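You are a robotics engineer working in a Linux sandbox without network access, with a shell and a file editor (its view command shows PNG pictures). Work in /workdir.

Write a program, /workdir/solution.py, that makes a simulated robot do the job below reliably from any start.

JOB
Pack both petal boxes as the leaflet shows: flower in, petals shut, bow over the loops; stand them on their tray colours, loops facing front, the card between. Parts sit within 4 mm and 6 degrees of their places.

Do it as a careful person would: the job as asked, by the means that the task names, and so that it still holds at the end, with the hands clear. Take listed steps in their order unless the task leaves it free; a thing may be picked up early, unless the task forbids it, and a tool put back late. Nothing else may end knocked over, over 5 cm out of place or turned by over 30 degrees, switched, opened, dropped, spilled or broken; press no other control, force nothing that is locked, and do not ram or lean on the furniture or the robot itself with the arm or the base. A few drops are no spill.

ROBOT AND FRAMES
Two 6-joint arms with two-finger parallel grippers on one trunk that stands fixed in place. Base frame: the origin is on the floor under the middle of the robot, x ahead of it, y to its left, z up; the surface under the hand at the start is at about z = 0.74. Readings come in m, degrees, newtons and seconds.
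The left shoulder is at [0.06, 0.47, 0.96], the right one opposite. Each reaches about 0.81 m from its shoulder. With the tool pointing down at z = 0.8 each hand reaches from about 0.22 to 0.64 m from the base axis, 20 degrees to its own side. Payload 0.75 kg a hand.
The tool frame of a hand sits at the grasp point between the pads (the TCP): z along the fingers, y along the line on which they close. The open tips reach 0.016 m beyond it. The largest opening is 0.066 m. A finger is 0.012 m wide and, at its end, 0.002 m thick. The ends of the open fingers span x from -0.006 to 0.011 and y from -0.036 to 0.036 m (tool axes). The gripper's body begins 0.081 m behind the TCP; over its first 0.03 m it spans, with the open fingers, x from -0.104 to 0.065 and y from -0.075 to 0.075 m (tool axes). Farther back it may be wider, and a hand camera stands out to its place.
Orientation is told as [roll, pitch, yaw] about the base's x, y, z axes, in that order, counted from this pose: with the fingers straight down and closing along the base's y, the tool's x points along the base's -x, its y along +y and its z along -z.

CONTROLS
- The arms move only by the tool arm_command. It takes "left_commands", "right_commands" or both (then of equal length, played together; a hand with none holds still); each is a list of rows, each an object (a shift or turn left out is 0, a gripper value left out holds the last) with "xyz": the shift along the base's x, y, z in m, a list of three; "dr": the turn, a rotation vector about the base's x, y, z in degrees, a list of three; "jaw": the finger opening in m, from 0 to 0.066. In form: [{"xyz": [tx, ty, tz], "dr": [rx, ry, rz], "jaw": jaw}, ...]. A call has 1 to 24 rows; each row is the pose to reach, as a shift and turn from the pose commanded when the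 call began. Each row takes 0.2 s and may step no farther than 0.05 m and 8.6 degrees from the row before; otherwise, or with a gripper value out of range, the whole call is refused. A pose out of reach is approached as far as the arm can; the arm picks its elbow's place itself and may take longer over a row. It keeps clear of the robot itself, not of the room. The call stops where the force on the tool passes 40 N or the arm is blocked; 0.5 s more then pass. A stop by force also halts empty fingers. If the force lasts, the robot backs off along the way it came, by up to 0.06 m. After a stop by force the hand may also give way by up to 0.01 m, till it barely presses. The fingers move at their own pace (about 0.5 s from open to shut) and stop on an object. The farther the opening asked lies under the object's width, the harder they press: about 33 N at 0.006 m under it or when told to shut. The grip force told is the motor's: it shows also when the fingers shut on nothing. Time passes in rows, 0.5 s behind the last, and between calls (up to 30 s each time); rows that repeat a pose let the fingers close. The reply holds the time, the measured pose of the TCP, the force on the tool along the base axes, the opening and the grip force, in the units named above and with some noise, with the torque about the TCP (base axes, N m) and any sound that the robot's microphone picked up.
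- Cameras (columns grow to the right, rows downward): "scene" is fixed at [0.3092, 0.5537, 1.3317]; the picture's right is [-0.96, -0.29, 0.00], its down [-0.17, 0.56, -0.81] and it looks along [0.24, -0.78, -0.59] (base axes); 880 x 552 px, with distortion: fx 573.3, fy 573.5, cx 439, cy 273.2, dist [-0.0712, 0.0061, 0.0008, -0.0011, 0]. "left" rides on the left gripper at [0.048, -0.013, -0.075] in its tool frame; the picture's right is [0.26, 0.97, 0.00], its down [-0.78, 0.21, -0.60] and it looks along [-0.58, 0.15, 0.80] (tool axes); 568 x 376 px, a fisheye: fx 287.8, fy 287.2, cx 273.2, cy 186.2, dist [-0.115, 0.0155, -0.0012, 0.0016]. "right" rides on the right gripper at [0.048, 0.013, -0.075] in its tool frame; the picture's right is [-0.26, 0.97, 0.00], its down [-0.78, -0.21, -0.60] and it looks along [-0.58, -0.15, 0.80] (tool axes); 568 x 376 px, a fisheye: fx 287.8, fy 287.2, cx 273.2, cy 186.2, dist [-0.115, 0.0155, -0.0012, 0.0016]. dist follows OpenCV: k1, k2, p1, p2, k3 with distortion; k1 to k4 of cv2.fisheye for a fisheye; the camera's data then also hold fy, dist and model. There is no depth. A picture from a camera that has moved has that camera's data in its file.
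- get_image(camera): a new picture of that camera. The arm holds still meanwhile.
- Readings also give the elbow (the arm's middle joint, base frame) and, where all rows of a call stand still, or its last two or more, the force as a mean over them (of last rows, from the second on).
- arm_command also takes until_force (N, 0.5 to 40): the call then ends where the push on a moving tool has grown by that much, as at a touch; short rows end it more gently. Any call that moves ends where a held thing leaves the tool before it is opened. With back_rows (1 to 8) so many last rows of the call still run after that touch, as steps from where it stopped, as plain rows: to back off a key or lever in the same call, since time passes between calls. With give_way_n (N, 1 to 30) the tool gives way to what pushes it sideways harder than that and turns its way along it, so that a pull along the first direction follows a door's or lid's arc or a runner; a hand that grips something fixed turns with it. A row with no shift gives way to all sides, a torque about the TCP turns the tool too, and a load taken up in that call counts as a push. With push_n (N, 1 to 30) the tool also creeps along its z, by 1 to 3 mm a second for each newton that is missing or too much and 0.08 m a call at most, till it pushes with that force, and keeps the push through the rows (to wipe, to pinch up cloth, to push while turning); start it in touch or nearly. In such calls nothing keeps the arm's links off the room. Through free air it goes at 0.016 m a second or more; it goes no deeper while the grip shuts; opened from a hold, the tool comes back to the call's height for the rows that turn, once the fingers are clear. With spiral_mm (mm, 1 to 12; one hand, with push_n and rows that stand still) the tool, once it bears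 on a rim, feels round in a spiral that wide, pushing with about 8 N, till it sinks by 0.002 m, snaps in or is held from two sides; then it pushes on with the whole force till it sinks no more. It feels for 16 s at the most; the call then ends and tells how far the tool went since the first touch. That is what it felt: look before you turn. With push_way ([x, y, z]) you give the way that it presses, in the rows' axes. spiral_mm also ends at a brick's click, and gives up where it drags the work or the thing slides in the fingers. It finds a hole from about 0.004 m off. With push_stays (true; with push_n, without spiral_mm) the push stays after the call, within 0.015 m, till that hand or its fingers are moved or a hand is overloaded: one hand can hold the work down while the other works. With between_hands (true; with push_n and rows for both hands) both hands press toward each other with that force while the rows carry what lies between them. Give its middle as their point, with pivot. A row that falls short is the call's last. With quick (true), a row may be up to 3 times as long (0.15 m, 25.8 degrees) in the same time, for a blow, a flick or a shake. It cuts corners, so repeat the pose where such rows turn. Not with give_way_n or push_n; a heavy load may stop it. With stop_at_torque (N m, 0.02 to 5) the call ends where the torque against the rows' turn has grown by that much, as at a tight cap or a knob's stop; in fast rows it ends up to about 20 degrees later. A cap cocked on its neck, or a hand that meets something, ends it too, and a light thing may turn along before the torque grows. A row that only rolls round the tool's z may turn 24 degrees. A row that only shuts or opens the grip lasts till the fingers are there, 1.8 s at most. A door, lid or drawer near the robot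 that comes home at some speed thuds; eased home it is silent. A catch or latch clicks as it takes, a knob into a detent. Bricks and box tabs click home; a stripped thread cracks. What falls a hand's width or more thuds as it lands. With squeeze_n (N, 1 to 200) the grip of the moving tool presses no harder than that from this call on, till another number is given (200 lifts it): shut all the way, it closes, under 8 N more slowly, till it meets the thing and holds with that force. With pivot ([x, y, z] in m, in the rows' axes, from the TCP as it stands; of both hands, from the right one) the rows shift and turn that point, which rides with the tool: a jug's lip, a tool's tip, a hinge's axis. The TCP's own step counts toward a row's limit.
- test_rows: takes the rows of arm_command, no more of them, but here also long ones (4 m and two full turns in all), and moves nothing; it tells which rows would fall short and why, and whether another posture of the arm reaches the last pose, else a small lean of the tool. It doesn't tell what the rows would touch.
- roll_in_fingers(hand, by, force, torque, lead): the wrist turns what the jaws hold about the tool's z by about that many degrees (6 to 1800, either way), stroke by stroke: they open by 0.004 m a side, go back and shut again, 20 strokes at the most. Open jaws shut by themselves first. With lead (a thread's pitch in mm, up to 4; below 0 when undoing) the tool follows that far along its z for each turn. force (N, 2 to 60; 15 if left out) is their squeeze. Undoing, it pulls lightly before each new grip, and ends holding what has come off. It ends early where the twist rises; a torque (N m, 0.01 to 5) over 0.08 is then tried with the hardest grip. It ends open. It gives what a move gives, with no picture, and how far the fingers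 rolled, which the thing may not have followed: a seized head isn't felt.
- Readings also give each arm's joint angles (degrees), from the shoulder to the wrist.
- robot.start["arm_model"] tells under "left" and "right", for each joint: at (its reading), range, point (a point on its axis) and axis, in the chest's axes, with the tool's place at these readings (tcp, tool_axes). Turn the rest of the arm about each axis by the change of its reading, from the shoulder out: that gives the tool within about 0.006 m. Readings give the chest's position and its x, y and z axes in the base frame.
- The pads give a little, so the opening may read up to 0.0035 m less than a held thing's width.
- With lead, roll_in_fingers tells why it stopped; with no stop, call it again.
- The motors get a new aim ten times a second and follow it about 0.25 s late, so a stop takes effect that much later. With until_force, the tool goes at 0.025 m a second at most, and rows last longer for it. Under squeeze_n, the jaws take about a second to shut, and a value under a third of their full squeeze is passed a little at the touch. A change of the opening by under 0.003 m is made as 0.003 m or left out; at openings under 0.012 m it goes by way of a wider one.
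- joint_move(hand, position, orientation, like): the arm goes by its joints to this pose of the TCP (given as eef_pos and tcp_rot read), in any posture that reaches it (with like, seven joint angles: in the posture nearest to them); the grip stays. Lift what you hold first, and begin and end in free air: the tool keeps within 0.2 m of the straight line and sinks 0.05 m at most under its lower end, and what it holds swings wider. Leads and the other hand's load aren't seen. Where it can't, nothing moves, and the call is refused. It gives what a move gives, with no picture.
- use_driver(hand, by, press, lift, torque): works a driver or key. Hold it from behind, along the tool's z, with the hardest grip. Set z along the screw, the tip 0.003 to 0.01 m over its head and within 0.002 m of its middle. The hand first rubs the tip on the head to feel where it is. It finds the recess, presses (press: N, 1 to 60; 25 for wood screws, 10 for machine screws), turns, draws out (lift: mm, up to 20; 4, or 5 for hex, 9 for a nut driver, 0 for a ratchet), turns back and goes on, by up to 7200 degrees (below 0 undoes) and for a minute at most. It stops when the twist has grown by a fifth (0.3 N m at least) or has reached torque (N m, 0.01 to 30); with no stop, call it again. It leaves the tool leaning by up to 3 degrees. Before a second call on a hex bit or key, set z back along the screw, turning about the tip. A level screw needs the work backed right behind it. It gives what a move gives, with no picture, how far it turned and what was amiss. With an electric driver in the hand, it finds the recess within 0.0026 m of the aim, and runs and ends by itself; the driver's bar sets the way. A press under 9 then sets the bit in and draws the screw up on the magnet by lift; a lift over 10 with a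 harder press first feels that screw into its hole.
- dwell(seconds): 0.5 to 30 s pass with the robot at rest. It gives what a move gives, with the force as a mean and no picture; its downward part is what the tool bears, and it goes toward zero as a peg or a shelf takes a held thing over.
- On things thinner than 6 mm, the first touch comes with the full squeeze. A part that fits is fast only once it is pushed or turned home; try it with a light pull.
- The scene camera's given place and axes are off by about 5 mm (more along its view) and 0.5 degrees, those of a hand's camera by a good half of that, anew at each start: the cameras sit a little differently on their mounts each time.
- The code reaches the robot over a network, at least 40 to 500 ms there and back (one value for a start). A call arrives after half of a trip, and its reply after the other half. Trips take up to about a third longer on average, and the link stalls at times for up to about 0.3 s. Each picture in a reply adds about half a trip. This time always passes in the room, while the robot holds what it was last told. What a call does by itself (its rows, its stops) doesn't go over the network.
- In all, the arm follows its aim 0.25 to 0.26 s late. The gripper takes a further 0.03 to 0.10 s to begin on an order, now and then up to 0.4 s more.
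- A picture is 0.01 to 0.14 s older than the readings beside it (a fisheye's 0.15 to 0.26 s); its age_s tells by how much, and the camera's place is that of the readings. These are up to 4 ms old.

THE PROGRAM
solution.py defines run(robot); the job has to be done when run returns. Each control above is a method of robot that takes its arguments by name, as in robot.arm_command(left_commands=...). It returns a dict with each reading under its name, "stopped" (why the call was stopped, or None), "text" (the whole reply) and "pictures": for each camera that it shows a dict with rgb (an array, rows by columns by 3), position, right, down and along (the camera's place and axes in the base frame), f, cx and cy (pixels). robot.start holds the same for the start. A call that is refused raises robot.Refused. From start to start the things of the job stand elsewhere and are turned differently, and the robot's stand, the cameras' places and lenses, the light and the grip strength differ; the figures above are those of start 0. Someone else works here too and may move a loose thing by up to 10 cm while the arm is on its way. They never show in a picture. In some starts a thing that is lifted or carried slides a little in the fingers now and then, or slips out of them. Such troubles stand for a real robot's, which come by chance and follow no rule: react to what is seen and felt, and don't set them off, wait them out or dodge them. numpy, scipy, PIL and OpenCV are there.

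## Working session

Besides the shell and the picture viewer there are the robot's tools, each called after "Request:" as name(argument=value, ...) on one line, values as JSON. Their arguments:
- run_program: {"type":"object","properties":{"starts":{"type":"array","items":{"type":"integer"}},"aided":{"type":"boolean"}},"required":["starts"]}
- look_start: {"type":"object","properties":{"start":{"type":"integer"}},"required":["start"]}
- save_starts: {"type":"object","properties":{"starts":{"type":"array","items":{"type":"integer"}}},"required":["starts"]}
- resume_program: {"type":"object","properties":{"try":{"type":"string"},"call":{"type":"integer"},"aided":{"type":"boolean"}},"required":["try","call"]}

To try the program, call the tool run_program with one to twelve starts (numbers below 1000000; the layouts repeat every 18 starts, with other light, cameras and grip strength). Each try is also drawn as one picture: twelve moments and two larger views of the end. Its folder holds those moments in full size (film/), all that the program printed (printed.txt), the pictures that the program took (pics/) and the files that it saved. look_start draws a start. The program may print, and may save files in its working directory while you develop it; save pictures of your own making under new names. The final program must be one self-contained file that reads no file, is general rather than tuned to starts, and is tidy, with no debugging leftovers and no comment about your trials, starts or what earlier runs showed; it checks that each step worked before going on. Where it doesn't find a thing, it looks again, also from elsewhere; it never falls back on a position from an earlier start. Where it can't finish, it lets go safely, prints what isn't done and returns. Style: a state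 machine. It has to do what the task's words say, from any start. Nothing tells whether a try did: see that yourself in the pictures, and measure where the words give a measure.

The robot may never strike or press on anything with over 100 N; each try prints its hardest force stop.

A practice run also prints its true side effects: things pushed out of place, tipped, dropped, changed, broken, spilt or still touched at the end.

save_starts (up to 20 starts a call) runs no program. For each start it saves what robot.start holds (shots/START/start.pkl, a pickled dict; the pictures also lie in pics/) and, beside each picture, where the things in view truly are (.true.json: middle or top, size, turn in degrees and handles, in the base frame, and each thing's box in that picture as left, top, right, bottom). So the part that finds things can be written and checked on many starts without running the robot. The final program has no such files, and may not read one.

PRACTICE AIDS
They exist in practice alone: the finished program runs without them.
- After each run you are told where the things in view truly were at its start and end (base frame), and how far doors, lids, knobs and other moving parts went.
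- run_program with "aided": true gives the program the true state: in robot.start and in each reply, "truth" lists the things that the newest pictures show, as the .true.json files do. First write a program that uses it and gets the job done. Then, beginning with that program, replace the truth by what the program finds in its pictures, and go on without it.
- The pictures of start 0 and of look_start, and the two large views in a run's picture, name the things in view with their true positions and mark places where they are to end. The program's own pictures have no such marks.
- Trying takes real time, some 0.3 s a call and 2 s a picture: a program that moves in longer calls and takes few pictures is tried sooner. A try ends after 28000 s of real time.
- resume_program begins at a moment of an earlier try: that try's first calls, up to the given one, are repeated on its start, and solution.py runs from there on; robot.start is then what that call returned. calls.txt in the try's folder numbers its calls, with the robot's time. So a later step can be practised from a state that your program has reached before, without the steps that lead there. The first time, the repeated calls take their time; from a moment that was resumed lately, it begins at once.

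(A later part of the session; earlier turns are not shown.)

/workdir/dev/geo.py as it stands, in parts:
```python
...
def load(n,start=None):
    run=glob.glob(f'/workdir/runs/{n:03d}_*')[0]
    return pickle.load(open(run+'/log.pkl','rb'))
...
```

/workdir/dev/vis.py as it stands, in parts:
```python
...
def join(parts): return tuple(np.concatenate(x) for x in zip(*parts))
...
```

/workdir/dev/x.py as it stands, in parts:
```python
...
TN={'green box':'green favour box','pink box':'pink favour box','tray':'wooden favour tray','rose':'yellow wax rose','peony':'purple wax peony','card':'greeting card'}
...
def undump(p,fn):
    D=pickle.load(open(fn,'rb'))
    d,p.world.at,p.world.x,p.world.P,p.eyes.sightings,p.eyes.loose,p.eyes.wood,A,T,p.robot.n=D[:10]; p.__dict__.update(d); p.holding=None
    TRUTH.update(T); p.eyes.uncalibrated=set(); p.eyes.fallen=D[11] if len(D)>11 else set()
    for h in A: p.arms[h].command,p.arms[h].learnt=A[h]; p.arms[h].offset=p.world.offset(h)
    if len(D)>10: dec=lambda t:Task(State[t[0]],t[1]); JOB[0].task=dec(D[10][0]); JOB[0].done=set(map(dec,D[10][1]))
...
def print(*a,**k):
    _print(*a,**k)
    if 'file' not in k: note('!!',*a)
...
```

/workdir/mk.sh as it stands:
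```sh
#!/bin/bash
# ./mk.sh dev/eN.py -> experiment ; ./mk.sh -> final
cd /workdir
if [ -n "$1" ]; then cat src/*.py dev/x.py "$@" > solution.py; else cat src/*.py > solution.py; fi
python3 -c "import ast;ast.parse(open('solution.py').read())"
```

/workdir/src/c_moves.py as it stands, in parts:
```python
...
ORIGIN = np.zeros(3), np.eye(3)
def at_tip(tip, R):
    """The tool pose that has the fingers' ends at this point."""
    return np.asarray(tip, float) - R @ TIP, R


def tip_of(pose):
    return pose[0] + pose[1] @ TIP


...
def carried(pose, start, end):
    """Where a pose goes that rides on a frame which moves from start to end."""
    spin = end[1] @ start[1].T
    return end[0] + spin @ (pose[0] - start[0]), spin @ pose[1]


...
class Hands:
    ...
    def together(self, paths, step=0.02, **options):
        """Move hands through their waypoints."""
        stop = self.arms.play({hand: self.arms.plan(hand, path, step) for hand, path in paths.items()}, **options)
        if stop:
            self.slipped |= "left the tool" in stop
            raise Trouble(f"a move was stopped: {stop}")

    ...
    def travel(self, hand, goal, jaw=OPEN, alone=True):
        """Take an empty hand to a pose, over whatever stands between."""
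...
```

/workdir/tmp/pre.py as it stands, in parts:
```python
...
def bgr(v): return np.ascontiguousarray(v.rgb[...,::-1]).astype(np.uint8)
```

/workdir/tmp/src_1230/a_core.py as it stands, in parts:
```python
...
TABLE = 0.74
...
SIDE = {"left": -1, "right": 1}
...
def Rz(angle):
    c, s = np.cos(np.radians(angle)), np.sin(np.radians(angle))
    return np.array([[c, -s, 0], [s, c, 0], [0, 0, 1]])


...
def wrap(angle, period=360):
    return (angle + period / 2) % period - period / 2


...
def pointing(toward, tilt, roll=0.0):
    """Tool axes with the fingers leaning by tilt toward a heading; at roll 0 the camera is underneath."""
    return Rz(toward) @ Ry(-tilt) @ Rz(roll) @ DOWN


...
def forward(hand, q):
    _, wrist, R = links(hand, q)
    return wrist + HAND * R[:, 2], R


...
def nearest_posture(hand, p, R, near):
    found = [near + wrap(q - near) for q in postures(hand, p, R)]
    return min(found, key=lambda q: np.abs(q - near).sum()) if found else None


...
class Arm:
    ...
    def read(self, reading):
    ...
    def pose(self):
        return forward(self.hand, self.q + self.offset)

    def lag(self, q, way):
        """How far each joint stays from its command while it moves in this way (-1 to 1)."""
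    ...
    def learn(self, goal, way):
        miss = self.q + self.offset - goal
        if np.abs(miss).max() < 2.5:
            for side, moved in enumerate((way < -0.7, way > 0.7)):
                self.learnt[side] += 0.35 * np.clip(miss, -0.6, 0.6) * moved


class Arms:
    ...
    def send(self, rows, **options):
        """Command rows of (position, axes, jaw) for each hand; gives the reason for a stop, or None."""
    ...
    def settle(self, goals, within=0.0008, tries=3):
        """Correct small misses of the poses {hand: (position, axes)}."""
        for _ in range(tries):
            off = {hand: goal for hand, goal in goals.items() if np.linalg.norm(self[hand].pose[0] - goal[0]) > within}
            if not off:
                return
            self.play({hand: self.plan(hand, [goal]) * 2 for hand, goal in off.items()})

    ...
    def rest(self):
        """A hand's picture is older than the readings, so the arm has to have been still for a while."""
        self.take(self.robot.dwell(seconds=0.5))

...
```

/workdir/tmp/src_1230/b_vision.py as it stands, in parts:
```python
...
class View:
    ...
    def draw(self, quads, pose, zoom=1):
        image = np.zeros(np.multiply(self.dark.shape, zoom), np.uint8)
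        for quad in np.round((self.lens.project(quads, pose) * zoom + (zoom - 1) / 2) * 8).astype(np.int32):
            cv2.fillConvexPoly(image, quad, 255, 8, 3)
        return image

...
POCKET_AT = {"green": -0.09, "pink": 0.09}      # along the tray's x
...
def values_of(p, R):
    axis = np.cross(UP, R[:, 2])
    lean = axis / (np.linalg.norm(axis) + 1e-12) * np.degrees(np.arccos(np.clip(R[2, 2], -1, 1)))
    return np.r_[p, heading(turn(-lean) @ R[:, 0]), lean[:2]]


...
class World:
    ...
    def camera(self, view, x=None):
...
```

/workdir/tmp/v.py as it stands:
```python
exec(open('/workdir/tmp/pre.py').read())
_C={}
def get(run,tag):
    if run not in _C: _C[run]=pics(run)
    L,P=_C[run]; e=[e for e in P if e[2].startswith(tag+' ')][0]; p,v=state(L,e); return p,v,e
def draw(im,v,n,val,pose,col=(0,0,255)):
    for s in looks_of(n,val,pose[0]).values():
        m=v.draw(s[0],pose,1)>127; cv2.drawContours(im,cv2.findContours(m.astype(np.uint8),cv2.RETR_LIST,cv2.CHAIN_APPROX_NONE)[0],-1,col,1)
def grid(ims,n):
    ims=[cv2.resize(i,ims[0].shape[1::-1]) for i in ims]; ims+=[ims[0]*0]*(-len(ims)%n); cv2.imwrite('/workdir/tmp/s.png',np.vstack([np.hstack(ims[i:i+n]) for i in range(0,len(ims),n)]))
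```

```bash
cd /workdir; grep -E "^  c(24[0-9]|25[0-9]|26[0-9]|27[0-9]) " runs/064_start149/notes.txt | cut -c1-200; cat > tmp/g2.py <<'EOF'
exec(open('/workdir/tmp/v.py').read())
ims=[]
for t in ('c247','c254','c266','c290'):
    p,v,e=get('64:149',t); im=bgr(v); b=p.world['green box']
    print(t,'hand',p.arms['left'].pose[0]*1e3,'tip',tip_of(p.arms['left'].pose)*1e3,'box',b[:3]*1e3,b[3:],'off',p.arms['left'].offset, 'hold',e[6][5] and e[6][5][3][0]*1e3)
    if t!='c266': draw(im,v,'green box',b,p.world.camera(v))
    else: draw(im,v,'green box',np.r_[values_of(*carried(e[6][5][3],ORIGIN,p.arms['left'].pose)),0,0,0,0],p.world.camera(v))
    ims.append(im)
grid(ims,2)
M=pickle.load(open('/workdir/runs/064_start149/miss.pkl','rb'))
for m in M:
    if 248<=m[0]<=272 and m[1]=='left': print(m[0],m[2],m[3],m[4]*1e3,m[5])
EOF
python3 tmp/g2.py; sed -n '/^def gauge/,/^def blobs\|^def overlay/p' src/b_vision.py | head -90
```

```text
  c240 r pink box: fit 70 sight 55 sur 0 [338.1 -91.3 746.   83.4   0.    0.   -0.1   5.   -0.1   6.2] true [332 -92 746] yaw -96.0 tilt 0.0 [-0.0, 5.3, -0.0, 5.5]
  c240 r second bow: fit 94 sight 92 sur 0 [338.3 -90.8 803.5  83.    1.1   0.7] true [332 -92 810] yaw 83.0 tilt 1.0 
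  c244 r second bow: fit 98 sight 98 sur 1 [338.1 -91.9 804.   83.1  -1.9  -1.7] true [332 -92 810] yaw 83.0 tilt 1.0 
  c244 r pink box: fit 84 sight 55 sur 0 [338.2 -91.7 746.   83.9  -0.   -0.   -0.    6.9   0.    4.9] true [332 -92 746] yaw -96.0 tilt 0.0 [-0.0, 5.3, -0.0, 5.5]
  c244 r pink box: fit 48 sight 75 sur 1 [337.8 -91.7 746.   83.5  -0.   -0.    0.   14.   -0.    7.5] true [332 -92 746] yaw -96.0 tilt 0.0 [-0.0, 5.3, -0.0, 5.5]
  c244 r pink box: fit 52 sight 79 sur 0 [338.4 -91.7 746.   83.8  -0.    0.    0.   25.    0.    3.8] true [332 -92 746] yaw -96.0 tilt 0.0 [-0.0, 5.3, -0.0, 5.5]
  c244 r pink box: fit 26 sight 59 sur 0 [338.2 -91.7 746.   83.5  -0.    0.    0.    6.8  -0.   25. ] true [332 -92 746] yaw -96.0 tilt 0.0 [-0.0, 5.3, -0.0, 5.5]
  c247 l first bow: fit 85 sight 99 sur 0 [345.9  88.5 804.  -88.9   0.5  -0.2] true [339  87 810] yaw -89.0 tilt 3.0 
  c247 l green box: fit 82 sight 47 sur 0 [346.   88.4 746.  -89.2  -0.   -0.    0.    6.6   0.    7.6] true [340  88 746] yaw -89.0 tilt 0.0 [-0.0, 4.7, -0.0, 9.0]
  c247 l green box: fit 80 sight 48 sur 2 [346.   88.4 746.  -89.2   0.   -0.    0.    7.   -0.    8.6] true [340  88 746] yaw -89.0 tilt 0.0 [-0.0, 4.7, -0.0, 9.0]
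  c247 l green box: fit 12 sight 54 sur 0 [345.8  88.4 746.  -88.8  -0.   -0.    0.   25.    0.    7.4] true [340  88 746] yaw -89.0 tilt 0.0 [-0.0, 4.7, -0.0, 9.0]
  c247 l green box: fit 49 sight 72 sur 1 [346.5  88.4 746.  -89.2   0.    0.   -0.    3.7  -0.   25. ] true [340  88 746] yaw -89.0 tilt 0.0 [-0.0, 4.7, -0.0, 9.0]
  c266 l green box: fit 33 sight 39 sur 0 [  5.    0.2 -43.5 179.9  -0.7  -1.4  -0.2   4.8  -0.2   9.2] true [338  82 769] yaw 176.0 tilt 0.0 [-0.0, -0.0, -0.0, -0.0]
  c276 r pink box: fit 69 sight 40 sur 2 [ -3.3  -0.9 -38.9 179.9   0.6   0.6  -0.    5.3  -0.2   3.2] true [332 -91 770] yaw -2.0 tilt 0.0 [-0.0, -0.0, -0.0, -0.0]
c247 hand [345.57  90.37 866.08] tip [345.68  86.63 850.09] box [345.51  87.88 746.01] [-88.85  -0.02   0.01  -0.89   7.11   0.01   5.47] off [ 0.65  0.1  -0.59 -1.64 -1.25 -3.07] hold None
c254 hand [346.21  91.9  784.89] tip [346.29  88.2  768.9 ] box [345.88  88.42 746.  ] [-89.22   0.     0.     0.     0.     0.     0.  ] off [ 0.67  0.08 -0.61 -1.55 -1.23 -3.04] hold None
c266 hand [341.24  82.49 811.92] tip [337.27  82.47 795.99] box [345.72  88.13 746.  ] [-88.94   0.     0.     0.     4.75   0.     9.27] off [ 0.67  0.08 -0.61 -1.55 -1.23 -3.04] hold [-4.51  5.2  43.64]
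c290 hand [347.22  84.9  792.78] tip [343.48  84.4  776.79] box [345.72  88.13 746.  ] [-178.48    0.      0.      0.      5.      0.      5.  ] off [ 0.67  0.08 -0.61 -1.55 -1.23 -3.04] hold None
248 False 15 [-1.21  2.25  0.41] [-0.06 -0.48  0.84  0.04 -0.44 -0.38]
249 True 2 [-0.58  1.53  1.37] [-0.05 -0.28  0.22 -0.02  0.26 -0.08]
250 True 2 [ 0.23 -0.06  1.62] [-0.05 -0.22  0.04  0.08  0.07 -0.04]
251 True 2 [ 0.33 -0.04  0.4 ] [-0.03 -0.02 -0.05  0.01  0.05  0.01]
252 False 2 [-0.03  0.02  0.29] [-0.03 -0.   -0.06  0.1   0.12 -0.19]
257 True 2 [ 0.81 -0.34  1.01] [ 0.    0.01 -0.25 -0.15  0.25  0.18]
258 True 2 [ 0.38 -0.55  1.01] [ 0.   -0.02 -0.19  0.01  0.2  -0.02]
259 True 2 [-0.44  0.79 -1.04] [-0.01  0.09  0.06 -0.01  0.05 -0.02]
260 True 2 [ 3.93 -5.45  4.26] [ 0.    0.1  -1.17  0.04  0.25 -0.03]
261 False 2 [-0.01 -0.53  0.21] [ 0.02 -0.01 -0.04  0.06 -0.04 -0.12]
264 True 18 [-0.52 -0.91  1.16] [ 0.11 -0.07 -0.14  0.    0.17 -0.05]
267 True 1 [-0.11  0.25 -0.14] [-0.02  0.04 -0.04  0.02  0.11 -0.08]
268 True 2 [-0.42  1.02 -0.87] [-0.02  0.03  0.14 -0.03  0.01  0.  ]
269 True 2 [-1.25 -0.25 -1.17] [ 0.09  0.05  0.18  0.12 -0.21  0.04]
270 True 2 [-0.19 -0.5   1.16] [ 0.03 -0.23  0.17  0.06 -0.2   0.02]
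271 True 2 [-0.4   0.69 -0.46] [ 0.01 -0.05  0.2  -0.05 -0.1  -0.05]
272 False 8 [2.88 1.73 4.42] [-0.35 -0.74  0.4  -0.13 -0.16 -0.21]
def gauge(view, pose, colour, box):
    """A box's values with its side petals' angles, from the dark gaps beside the near loop petal; or None."""
    near = 0 if (pose[0] - box[:3]) @ frame(box)[1][:, 0] > 0 else 2
    covered = cv2.dilate(solid(view.mask("bow"), 4).astype(np.float32), np.ones((7, 7), np.uint8))
    box = fit_loop_petal(view, pose, colour, box, near, covered)
    if box is None:
        return None
    (p, R), angles = frame(box), np.arange(1.5, 20, 0.1)
    for k in (1, 3):
        rims = np.array([petal_rim(SIDE_EDGE, np.linspace(0.023, 0.041, 19), k, angle, near) for angle in angles])
        uv = view.lens.project(p + rims @ R.T, pose)
        free, motion = sample(covered, uv) == 0, np.gradient(uv, angles, axis=0)
        n = across(uv, motion)
        rises = np.clip(brightening(view.light.astype(np.float32), uv, n), -0.5, 0.5) * free
        rise = rises.sum(1) / np.maximum(free.sum(1), 8)
        peaks = [i for i in range(1, len(rise)) if rise[i] == rise[max(0, i - 10):i + 11].max() > max(0.07, 0.4 * rise.max())]
        if not peaks:
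            return None
        i = peaks[0]
        off, lever = ((view.refine(uv[i], n[i]) - uv[i]) * n[i]).sum(1), (motion[i] * n[i]).sum(1)
        weight = np.maximum(rises[i], 0) ** 2 * lever
        box[6 + k] = angles[i] + (weight @ off) / (weight @ lever) + CARDBOARD[int((pose[0] - p) @ R[:, 1] * (2 - k) > 0)]
    return box


# ---------------------------------------------------------------- finding things in a picture

def on_work_area(p):
    return 0.19 < p[0] < 0.72 and abs(p[1]) < 0.56


def blobs(view, pose, colour, z):
```

View /workdir/tmp/s.png

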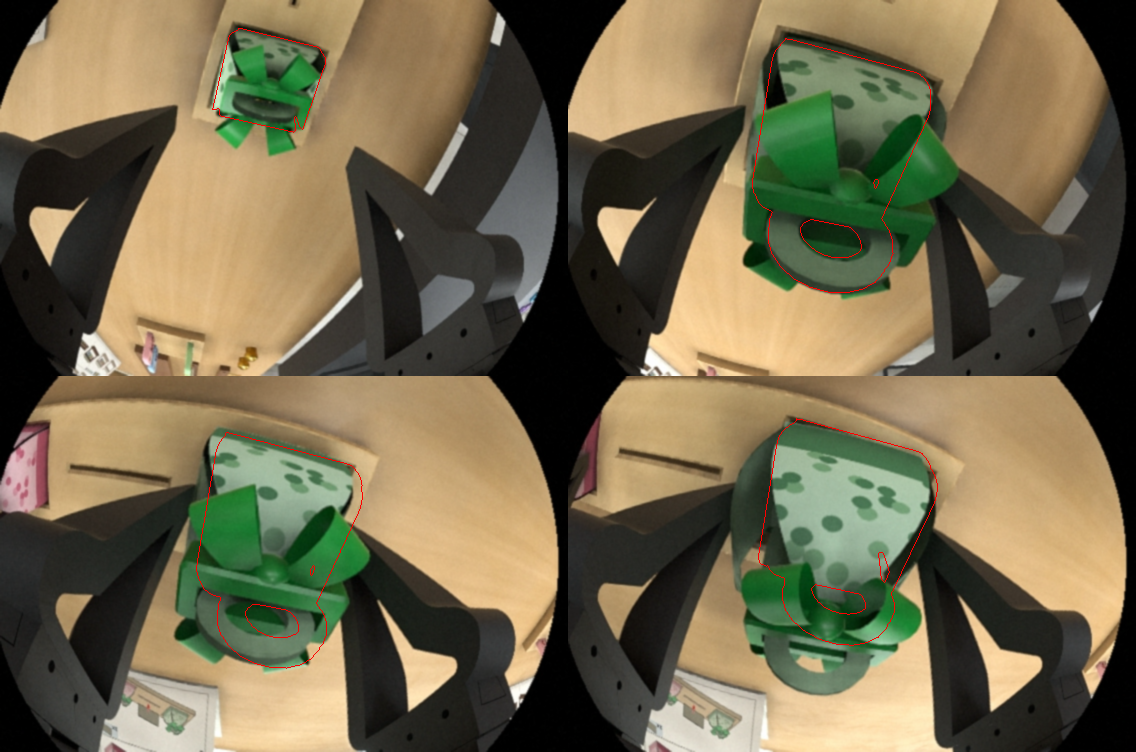

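```bash
cd /workdir; cat > tmp/a6.py <<'EOF'
exec(open('/workdir/tmp/v.py').read())
import re,os
for d in sorted(sum([glob.glob('/workdir/runs/%s_*'%r) for r in sys.argv[1:]],[])):
    L=pickle.load(open(d+'/log.pkl','rb')); notes=open(d+'/notes.txt').read(); M=pickle.load(open(d+'/miss.pkl','rb'))
    ends=[(int(m[1]),m[2],m[3]) for m in re.finditer(r'== call (\d+) t \d+ real \d+ (\w+) (\w*) ->',notes)]
    T={}; H={}
    for e in L:
        if e[0]=='move': T=dict(T); T.update({t['name']:t for t in e[1].get('truth',[])}); H[e[4]]=T
    out=[]
    for i,(n,s,c) in enumerate(ends):
        if s=='STAND':
            a=ends[i-1][0]
            for m in M:
                if a<m[0]<=n and not m[2] and 7<=m[3]<=9:
                    def st(k):
                        T=H[k]; t=T[TN['tray']]; c=[c for c in POCKET_AT if (np.array(t['centre'])+Rz(t['yaw'])@[POCKET_AT[c],0,0])[1]*SIDE[m[1]]<0][0]
                        b=T[TN[c+' box']]; pk=np.array(t['centre'])+Rz(t['yaw'])@[POCKET_AT[c],0,0]
                        return '(%2.0f,%2.0f z%2.0f y%2.0f t%.0f)'%(*((b['centre']-pk)[:2]*1e3),b['centre'][2]*1e3-740,wrap(b['yaw']-t['yaw'],90),b['tilt'])
                    f=re.findall(r'c(\d+) %s \w+ box: fit (\d+) sight (\d+) sur \d+ \[ *(\S+) +\S+ +(-\S+)'%m[1][0],notes); f=[x for x in f if m[0]-9<int(x[0])<m[0] and -60<float(x[4])]
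                    out.append('%s %s>%s miss %s fit %s'%(m[1][0],st(m[0]-1),st(m[0]),np.round(m[4]*1e3,1),f and f[-1][1]))
    print(d[-12:],' | '.join(out))
EOF
python3 tmp/a6.py 058 059 064
cat > tmp/a7.py <<'EOF'
import pickle,glob,numpy as np
# final misses of settle sequences
R=[];big=[]
for d in sorted(glob.glob('/workdir/runs/058_*')+glob.glob('/workdir/runs/059_*')+glob.glob('/workdir/runs/064_*')):
    M=pickle.load(open(d+'/miss.pkl','rb'))
    for h in ('left','right'):
        ms=[m for m in M if m[1]==h]
        for a,b in zip(ms,ms[1:]):
            if b[2] and b[3]==2 and b[0]==a[0]+1:
                x,y=np.linalg.norm(a[4])*1e3,np.linalg.norm(b[4])*1e3; R.append((x,y))
                if y>2.5: big.append((d[-12:],b[0],h,np.round(a[5],2),np.round(b[5],2),round(x,1),round(y,1)))
R=np.array(R); print(len(R))
for lo,hi in ((0.4,0.8),(0.8,1.2),(1.2,2),(2,9)):
    s=R[(R[:,0]>lo)&(R[:,0]<=hi),1]; print(lo,hi,len(s),np.percentile(s,[25,50,75,90,97,100]).round(1))
for b in big[:30]: print(*b)
EOF
python3 tmp/a7.py
```

```text
058_start115 l (-1, 0 z26 y 0 t0)>(-1, 0 z 6 y 0 t0) miss [ 0.1 -0.1  0.8] fit 42 | r (-2,-1 z26 y 1 t1)>(-1,-2 z 7 y 0 t1) miss [ 1.1 -0.5  0.4] fit 32
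058_start116 l ( 0,-1 z25 y-1 t1)>( 0,-1 z 6 y-1 t1) miss [ 0.4 -0.6  1.2] fit 45 | r (-3,-2 z25 y 1 t1)>(-2,-2 z 6 y 1 t0) miss [1.  0.1 0.5] fit 37
058_start118 l ( 1, 1 z25 y-1 t1)>(-0, 1 z 6 y-1 t0) miss [ 0.5 -0.7  0.9] fit 44 | r (-5,-1 z23 y 1 t1)>(-6, 1 z12 y 0 t12) miss [2.8 0.  5. ] fit 50
058_start122 l (-1,-2 z25 y 0 t0)>(-1,-2 z 6 y 0 t0) miss [ 1.2 -0.8  0.7] fit 33 | r (-2,-0 z25 y 0 t2)>(-2,-0 z 6 y 0 t0) miss [ 0.2 -0.5  0.7] fit 63
058_start124 l (-1, 2 z25 y-1 t1)>(-0, 1 z 6 y 0 t0) miss [ 0.3 -0.1  0.7] fit 45 | r (-2,-0 z25 y 1 t0)>(-2, 1 z 6 y 1 t0) miss [0.1 0.7 0.8] fit 52
058_start125 l ( 0, 0 z25 y-1 t0)>( 0, 1 z 6 y-1 t0) miss [0.3 0.3 1.1] fit 46 | r (-3, 0 z25 y 0 t1)>(-2, 0 z 6 y 0 t0) miss [ 0.4 -0.5  0.6] fit 53
059_start126 l (-1, 1 z25 y-1 t0)>(-0, 1 z 6 y-1 t0) miss [ 0.5 -0.   1. ] fit 21 | r (-3,-0 z25 y 0 t1)>(-2, 1 z 6 y 0 t0) miss [0.5 0.8 1.9] fit 51
059_start127 l (-1, 1 z24 y-1 t0)>(-1, 2 z 6 y-1 t1) miss [-0.6  0.9  0.7] fit 34 | r (-1, 1 z26 y 0 t1)>(-2, 0 z 6 y 0 t0) miss [-0.2 -0.3  0.4] fit 67
059_start128 l (-1, 0 z26 y 0 t1)>(-1, 1 z 6 y 0 t0) miss [0.2 0.7 0.8] fit 37 | r (-2,-2 z26 y 1 t1)>(-1,-1 z 7 y 2 t0) miss [ 0.1 -0.  -0.1] fit 39
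059_start129 l (-2, 1 z26 y 0 t1)>(-3, 2 z 6 y 0 t0) miss [-0.3  0.8  0.5] fit 24 | r (-2, 1 z26 y 0 t0)>(-1, 1 z 8 y 0 t3) miss [ 1.5 -0.1  0.8] fit 63
059_start135 l (-1,-1 z25 y 0 t0)>(-1,-1 z 6 y 0 t0) miss [-0.2 -0.   0.9] fit 40 | r (-2, 0 z25 y 0 t1)>(-1, 1 z 6 y 0 t0) miss [0.2 0.9 1.3] fit 60
059_start136 l ( 0,-1 z24 y-1 t1)>(-1,-1 z 6 y-1 t0) miss [ 0.  -0.5  1.7] fit 51 | r (-1,-3 z26 y 0 t1)>(-3,-3 z 7 y 0 t1) miss [-1.9  0.7  0. ] fit 41
059_start137 r (-0,-0 z24 y 1 t1)>(-0, 1 z 7 y 1 t1) miss [0.7 0.  1.4] fit 50 | l (-1,-1 z26 y-1 t1)>(-1, 0 z 6 y-1 t0) miss [ 0.1 -0.4  0.8] fit 26
059_start139 l (-3, 0 z25 y 0 t1)>(-2, 0 z 7 y-1 t0) miss [ 0.3 -0.3  1.1] fit 32 | r (-2, 1 z24 y 0 t1)>(-1, 2 z 6 y 0 t0) miss [0.2 0.9 1.4] fit 58
059_start141 l (-1, 0 z25 y 0 t1)>(-0,-1 z 6 y 0 t0) miss [ 0.7 -0.9  0.6] fit 42
064_start144 l (-0, 0 z26 y-1 t1)>(-0,-1 z 6 y-1 t0) miss [ 0.3 -0.9  1. ] fit 40 | r (-3, 1 z27 y 0 t1)>(-3,-0 z 7 y 0 t1) miss [ 0.1 -0.6  0.8] fit 61
064_start145 l ( 0, 0 z24 y-1 t2)>( 0,-1 z 7 y-1 t1) miss [ 0.4 -1.   1.9] fit 64 | r (-2, 0 z26 y 0 t1)>(-1, 0 z 6 y 0 t0) miss [0.5 0.3 0.1] fit 60
064_start146 l ( 0, 1 z24 y-1 t1)>( 1, 1 z 6 y 0 t0) miss [ 0.9 -0.3  1.1] fit 59 | r (-1, 1 z23 y 0 t1)>( 1, 2 z 6 y 0 t0) miss [0.1 1.3 3.1] fit 73
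064_start147 l (-1, 2 z25 y 0 t0)>(-1, 2 z 6 y 0 t0) miss [0.1 0.4 0.5] fit 38 | r (-0, 1 z25 y 0 t1)>(-0,-0 z 6 y 0 t0) miss [-0.2  0.5  1.2] fit 51
064_start148 
064_start149 l (-6,-3 z25 y 0 t0)>(-9,-2 z12 y 1 t13) miss [2.9 1.7 4.4] fit 33 | r (-3, 1 z26 y 2 t0)>(-1, 2 z 9 y 1 t5) miss [ 1.8 -0.2  2.7] fit 69
064_start150 l (-2, 0 z25 y 0 t0)>(-1,-2 z 7 y 0 t0) miss [ 0.6 -1.5  1.6] fit 47 | r (-0, 1 z25 y 0 t1)>(-1,-1 z 7 y 0 t1) miss [-0.3 -2.   1.2] fit 60
064_start157 
064_start159 l (-0, 1 z26 y 0 t0)>(-1, 0 z 7 y 0 t1) miss [-0.  -0.9  0.6] fit 30 | r (-1, 2 z26 y 0 t1)>(-1, 2 z 6 y 0 t1) miss [0.2 0.4 1.1] fit 51
1407
0.4 0.8 173 [0.6 0.9 1.3 1.7 2.2 3.3]
0.8 1.2 394 [0.7 1.  1.4 1.9 2.6 4. ]
1.2 2 533 [0.8 1.2 1.7 2.3 3.1 8. ]
2 9 285 [1.1 1.5 2.1 2.9 3.5 6.8]
058_start115 234 left [-0.06  0.02  0.15 -0.09 -0.21 -0.01] [ 0.04 -0.01 -0.47 -0.11  0.31  0.07] 1.2 2.8
058_start116 158 left [ 0.05  0.04 -0.33  0.02  0.42  0.01] [ 0.05 -0.1   0.7  -0.03 -0.53 -0.13] 1.5 2.9
058_start116 177 left [ 0.13  0.06 -0.22 -0.05 -0.03  0.22] [ 0.06  0.03  0.32 -0.07 -0.04  0.07] 1.7 2.7
058_start116 314 left [ 0.04  0.13  0.14  0.   -0.22 -0.11] [ 0.15 -0.05  0.51 -0.05 -0.49  0.33] 1.8 2.5
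058_start116 357 left [-0.04  0.02 -0.2   0.04 -0.12  0.01] [-0.04  0.04  0.43  0.01 -0.06  0.04] 1.9 3.7
058_start116 251 right [-0.02 -0.09 -0.14  0.06 -0.13 -0.02] [-0.01  0.32 -0.84 -0.01  0.56 -0.01] 2.1 2.8
058_start116 357 right [ 0.05  0.03 -0.1  -0.08 -0.12  0.19] [ 0.02  0.04  0.43 -0.05 -0.09  0.13] 1.1 3.5
058_start118 85 left [ 0.07  0.45 -0.5  -0.2   0.21 -0.13] [ 0.07 -0.23 -0.02 -0.08 -0.37  0.14] 2.0 2.7
058_start118 86 left [ 0.07 -0.23 -0.02 -0.08 -0.37  0.14] [ 0.04  0.37 -0.03  0.25  0.37  0.05] 2.7 3.7
058_start118 104 left [ 0.07  0.07  0.04 -0.15  0.03  0.38] [ 0.05 -0.31  0.06  0.01 -0.13  0.18] 1.0 2.6
058_start118 110 left [ 0.01 -0.23 -0.1  -0.01  0.25  0.03] [-0.02  0.53 -0.66 -0.03 -0.03  0.15] 2.4 3.3
058_start118 199 left [ 0.07 -0.18 -0.02 -0.01 -0.12 -0.04] [ 0.12  0.18  0.15 -0.05  0.07  0.34] 2.0 2.9
058_start118 280 left [ 0.05  0.24  0.04 -0.09 -0.08  0.29] [ 0.08 -0.39  0.11 -0.07 -0.1   0.3 ] 2.3 2.9
058_start118 289 left [ 0.03  0.14  0.12 -0.1  -0.06 -0.  ] [ 0.   -0.41  0.06  0.06 -0.19 -0.13] 2.0 3.6
058_start118 268 right [-0.08 -0.05  0.02 -0.08 -0.16 -0.11] [-0.22  0.12 -0.37  0.04 -0.03 -0.22] 1.1 2.7
058_start118 306 right [-0.07  0.2  -0.11 -0.03  0.06  0.16] [ 0.01 -0.01 -0.45 -0.03  0.1  -0.05] 1.3 3.3
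058_start118 309 right [-0.01 -0.02 -0.24  0.08  0.11  0.06] [-0.01 -0.    0.74  0.08 -0.9  -0.3 ] 1.8 3.6
058_start118 346 right [-0.02  0.11 -1.29  0.    0.86 -0.12] [-0.03 -0.5   0.59  0.   -0.65 -0.16] 5.9 2.7
058_start122 273 left [-0.02 -0.04  0.33  1.49 -0.03 -1.44] [ 0.05  0.08  0.19 -0.05  0.12  0.06] 1.5 2.6
058_start122 322 left [ 0.03  0.07  0.05 -0.08  0.26  0.23] [ 0.01 -0.38  0.05  0.18  0.01 -0.05] 1.7 3.1
058_start122 323 left [ 0.01 -0.38  0.05  0.18  0.01 -0.05] [-0.02 -0.29 -0.09 -0.2  -0.02  0.06] 3.1 3.3
058_start122 392 right [ 0.02 -0.28  0.34  0.15 -0.59  0.04] [-0.17  0.07 -0.37 -0.12  0.24  0.12] 1.6 2.5
058_start124 113 left [-0.04  0.08  0.08 -0.01  0.08 -0.09] [-0.03 -0.04 -0.27 -0.01 -0.29 -0.15] 1.4 3.0
058_start124 181 right [-0.08  0.04 -0.01  0.22  0.   -0.28] [-0.04  0.13  0.2  -0.09  0.26 -0.05] 0.3 3.5
058_start124 274 right [-0.07 -0.19  0.55 -0.07 -0.85  0.28] [-0.1   0.18  0.09 -0.03 -0.22 -0.1 ] 1.7 2.7
058_start124 275 right [-0.1   0.18  0.09 -0.03 -0.22 -0.1 ] [-0.09  0.17 -1.   -0.05  0.94  0.24] 2.7 3.6
058_start124 313 right [ 0.13 -0.    0.16 -0.14 -0.11  0.17] [ 0.09  0.07 -0.55  0.1   0.41 -0.11] 1.2 2.9
058_start125 366 right [-0.04  0.03 -0.17  0.15 -0.13  0.02] [-0.02 -0.03  0.32 -0.02  0.14 -0.21] 1.7 2.9
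059_start126 249 right [ 0.23  0.03  0.17  0.05 -0.    0.2 ] [ 0.3  -0.18  0.63 -0.12 -0.51  0.45] 2.6 2.9
059_start126 327 right [-0.15  0.5  -0.87 -0.12  0.58 -0.02] [-0.12  0.16 -0.81  0.01  0.47 -0.06] 2.3 3.5
```

```bash
cd /workdir; cat > dev/e54.py <<'EOF'
def settle2(s,goals,within,dead,tries=6,mid=False):
    n=0
    for i in range(tries):
        rows,ways,qs={},{},{}
        for h,goal in goals.items():
            a=s[h]; q=nearest_posture(h,*goal,a.q+a.offset); miss=q-a.q-a.offset
            way=np.sign(miss)*(np.abs(miss)>np.multiply(dead,1+0.25*i))
            if np.linalg.norm(a.pose[0]-goal[0])>within and way.any():
                told=nearest_posture(h,*a.command,a.q); want=q-a.offset
                keep=a.q-a.lag(a.q,way) if mid else told
                rows[h]=[(*forward(h,np.where(way!=0,want-a.lag(want,way),keep)),None)]*2; ways[h]=way; qs[h]=q
        if not rows: break
        s.send(rows); n+=1
        for h in rows: s[h].learn(qs[h],ways[h])
    return n
def main(p):
    undump(p,'/workdir/runs/059_start141/s327.pkl'); rng=np.random.default_rng(0); R={}
    for h in SIDE: p.travel(h,at_tip([0.33,-0.12*SIDE[h],TABLE+0.14],pointing(-90*SIDE[h],0)),alone=False)
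    for k in range(54):
        goals={h:at_tip(np.array([0.33,-0.12*SIDE[h],TABLE+0.125])+rng.uniform(-1,1,3)*[0.012,0.012,0.012],pointing(-90*SIDE[h]+rng.uniform(-3,3),0)) for h in SIDE}
        p.together({h:[g,g] for h,g in goals.items()}); n0=p.robot.n
        m=k%3
        if m==0: p.arms.settle(goals,0.0005)
        else: settle2(p.arms,goals,0.0005,[0.05,0.05,0.06,0.12,0.12,0.2],mid=m==2)
        n=p.robot.n-n0; p.arms.rest()
        R.setdefault(m,[]).extend([(np.linalg.norm(p.arms[h].pose[0]-goals[h][0])*1e3,n) for h in SIDE])
    for m,r in R.items():
        r=np.array(r); _print(m,np.percentile(r[:,0],[25,50,75,90,100]).round(2),r[:,1].mean())
EOF
./mk.sh dev/e54.py
```

```text
(no output)
```

Request:
resume_program(try="runs/059_start141", call=327, aided=true)

```text
start 141: the program ran to its end; ended at 848 s after 303 calls; force stops 0; side effects: none; picture: runs/065_start141/film.png
truly, at the start (base frame, m): wooden favour tray middle [0.594, -0.03, 0.749], turned -90.0 degrees; green favour box middle [0.326, -0.006, 0.74], turned -100.0 degrees; yellow wax rose middle [0.476, -0.049, 0.755], turned 175.0 degrees; ribbon bow middle [0.463, 0.188, 0.746], turned -11.0 degrees; pink favour box middle [0.463, -0.158, 0.74], turned -157.0 degrees; purple wax peony middle [0.443, -0.294, 0.75], turned -14.0 degrees; ribbon bow middle [0.352, -0.14, 0.746], turned -84.0 degrees; greeting card middle [0.584, -0.303, 0.773], turned -111.0 degrees; pink box left petal middle [0.482, -0.205, 0.752], turned to 72.2 degrees (shut 0.0, open 70.0); pink box back loop petal middle [0.411, -0.18, 0.757], turned to 72.1 degrees (shut 0.0, open 70.0); card holder middle [0.584, -0.303, 0.75], turned -111.0 degrees; pink box front loop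 petal middle [0.515, -0.136, 0.757], turned to 72.1 degrees (shut 0.0, open 70.0); pink box right petal middle [0.444, -0.112, 0.752], turned to 72.2 degrees (shut 0.0, open 70.0); green box front loop petal middle [0.335, 0.05, 0.757], turned to 72.1 degrees (shut 0.0, open 70.0); green box right petal middle [0.276, 0.002, 0.752], turned to 72.2 degrees (shut 0.0, open 70.0); green box left petal middle [0.376, -0.015, 0.752], turned to 72.2 degrees (shut 0.0, open 70.0)
truly, at the end (base frame, m): wooden favour tray middle [0.335, 0.001, 0.749], turned -92.0 degrees; green favour box middle [0.339, 0.091, 0.746], turned 91.0 degrees; yellow wax rose middle [0.338, 0.091, 0.762], turned 146.0 degrees; ribbon bow middle [0.338, 0.091, 0.81], turned -89.0 degrees; pink favour box middle [0.332, -0.089, 0.746], turned -96.0 degrees; purple wax peony middle [0.331, -0.089, 0.757], turned -42.0 degrees; ribbon bow middle [0.331, -0.088, 0.81], turned -96.0 degrees; greeting card middle [0.584, -0.303, 0.773], turned -111.0 degrees; pink box back loop petal middle [0.33, -0.11, 0.779], turned to -0.0 degrees (shut 0.0, open 70.0); green box back loop petal middle [0.338, 0.112, 0.779], turned to -0.0 degrees (shut 0.0, open 70.0); pink box right petal middle [0.304, -0.086, 0.772], turned to 7.0 degrees (shut 0.0, open 70.0); pink box front loop petal middle [0.334, -0.068, 0.779], turned to -0.0 degrees (shut 0.0, open 70.0); pink box left petal middle [0.358, -0.091, 0.772], turned to 5.3 degrees (shut 0.0, open 70.0); green box front loop petal middle [0.339, 0.069, 0.779], turned to -0.0 degrees (shut 0.0, open 70.0); green box left petal middle [0.311, 0.09, 0.772], turned to 7.3 degrees (shut 0.0, open 70.0); green box right petal middle [0.365, 0.091, 0.772],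 turned to 4.5 degrees (shut 0.0, open 70.0)
truly, parts that move: pink box left petal turns from 0 (shut) to 70 (open) degrees: 72.2 at the start, 5.3 to 72.2 on the way, 5.3 at the end; pink box back loop petal turns from 0 (shut) to 70 (open) degrees: 72.1 at the start, -0 to 72.1 on the way, -0 at the end; pink box front loop petal turns from 0 (shut) to 70 (open) degrees: 72.1 at the start, -0 to 72.1 on the way, -0 at the end; pink box right petal turns from 0 (shut) to 70 (open) degrees: 72.2 at the start, 7 to 72.2 on the way, 7 at the end; green box front loop petal turns from 0 (shut) to 70 (open) degrees: 72.1 at the start, -0 to 72.1 on the way, -0 at the end; green box right petal turns from 0 (shut) to 70 (open) degrees: 72.2 at the start, 4.5 to 72.2 on the way, 4.5 at the end; green box left petal turns from 0 (shut) to 70 (open) degrees: 72.2 at the start, 7.3 to 72.2 on the way, 7.3 at the end; green box back loop petal turns from 0 (shut) to 70 (open) degrees: -0 at the start, -0 to -0 on the way, -0 at the end
0 [0.38 0.54 0.84 1.11 2.38] 2.888888888888889
1 [0.38 0.63 0.93 1.32 4.41] 4.166666666666667
2 [0.46 0.82 1.12 1.48 2.  ] 3.611111111111111
```

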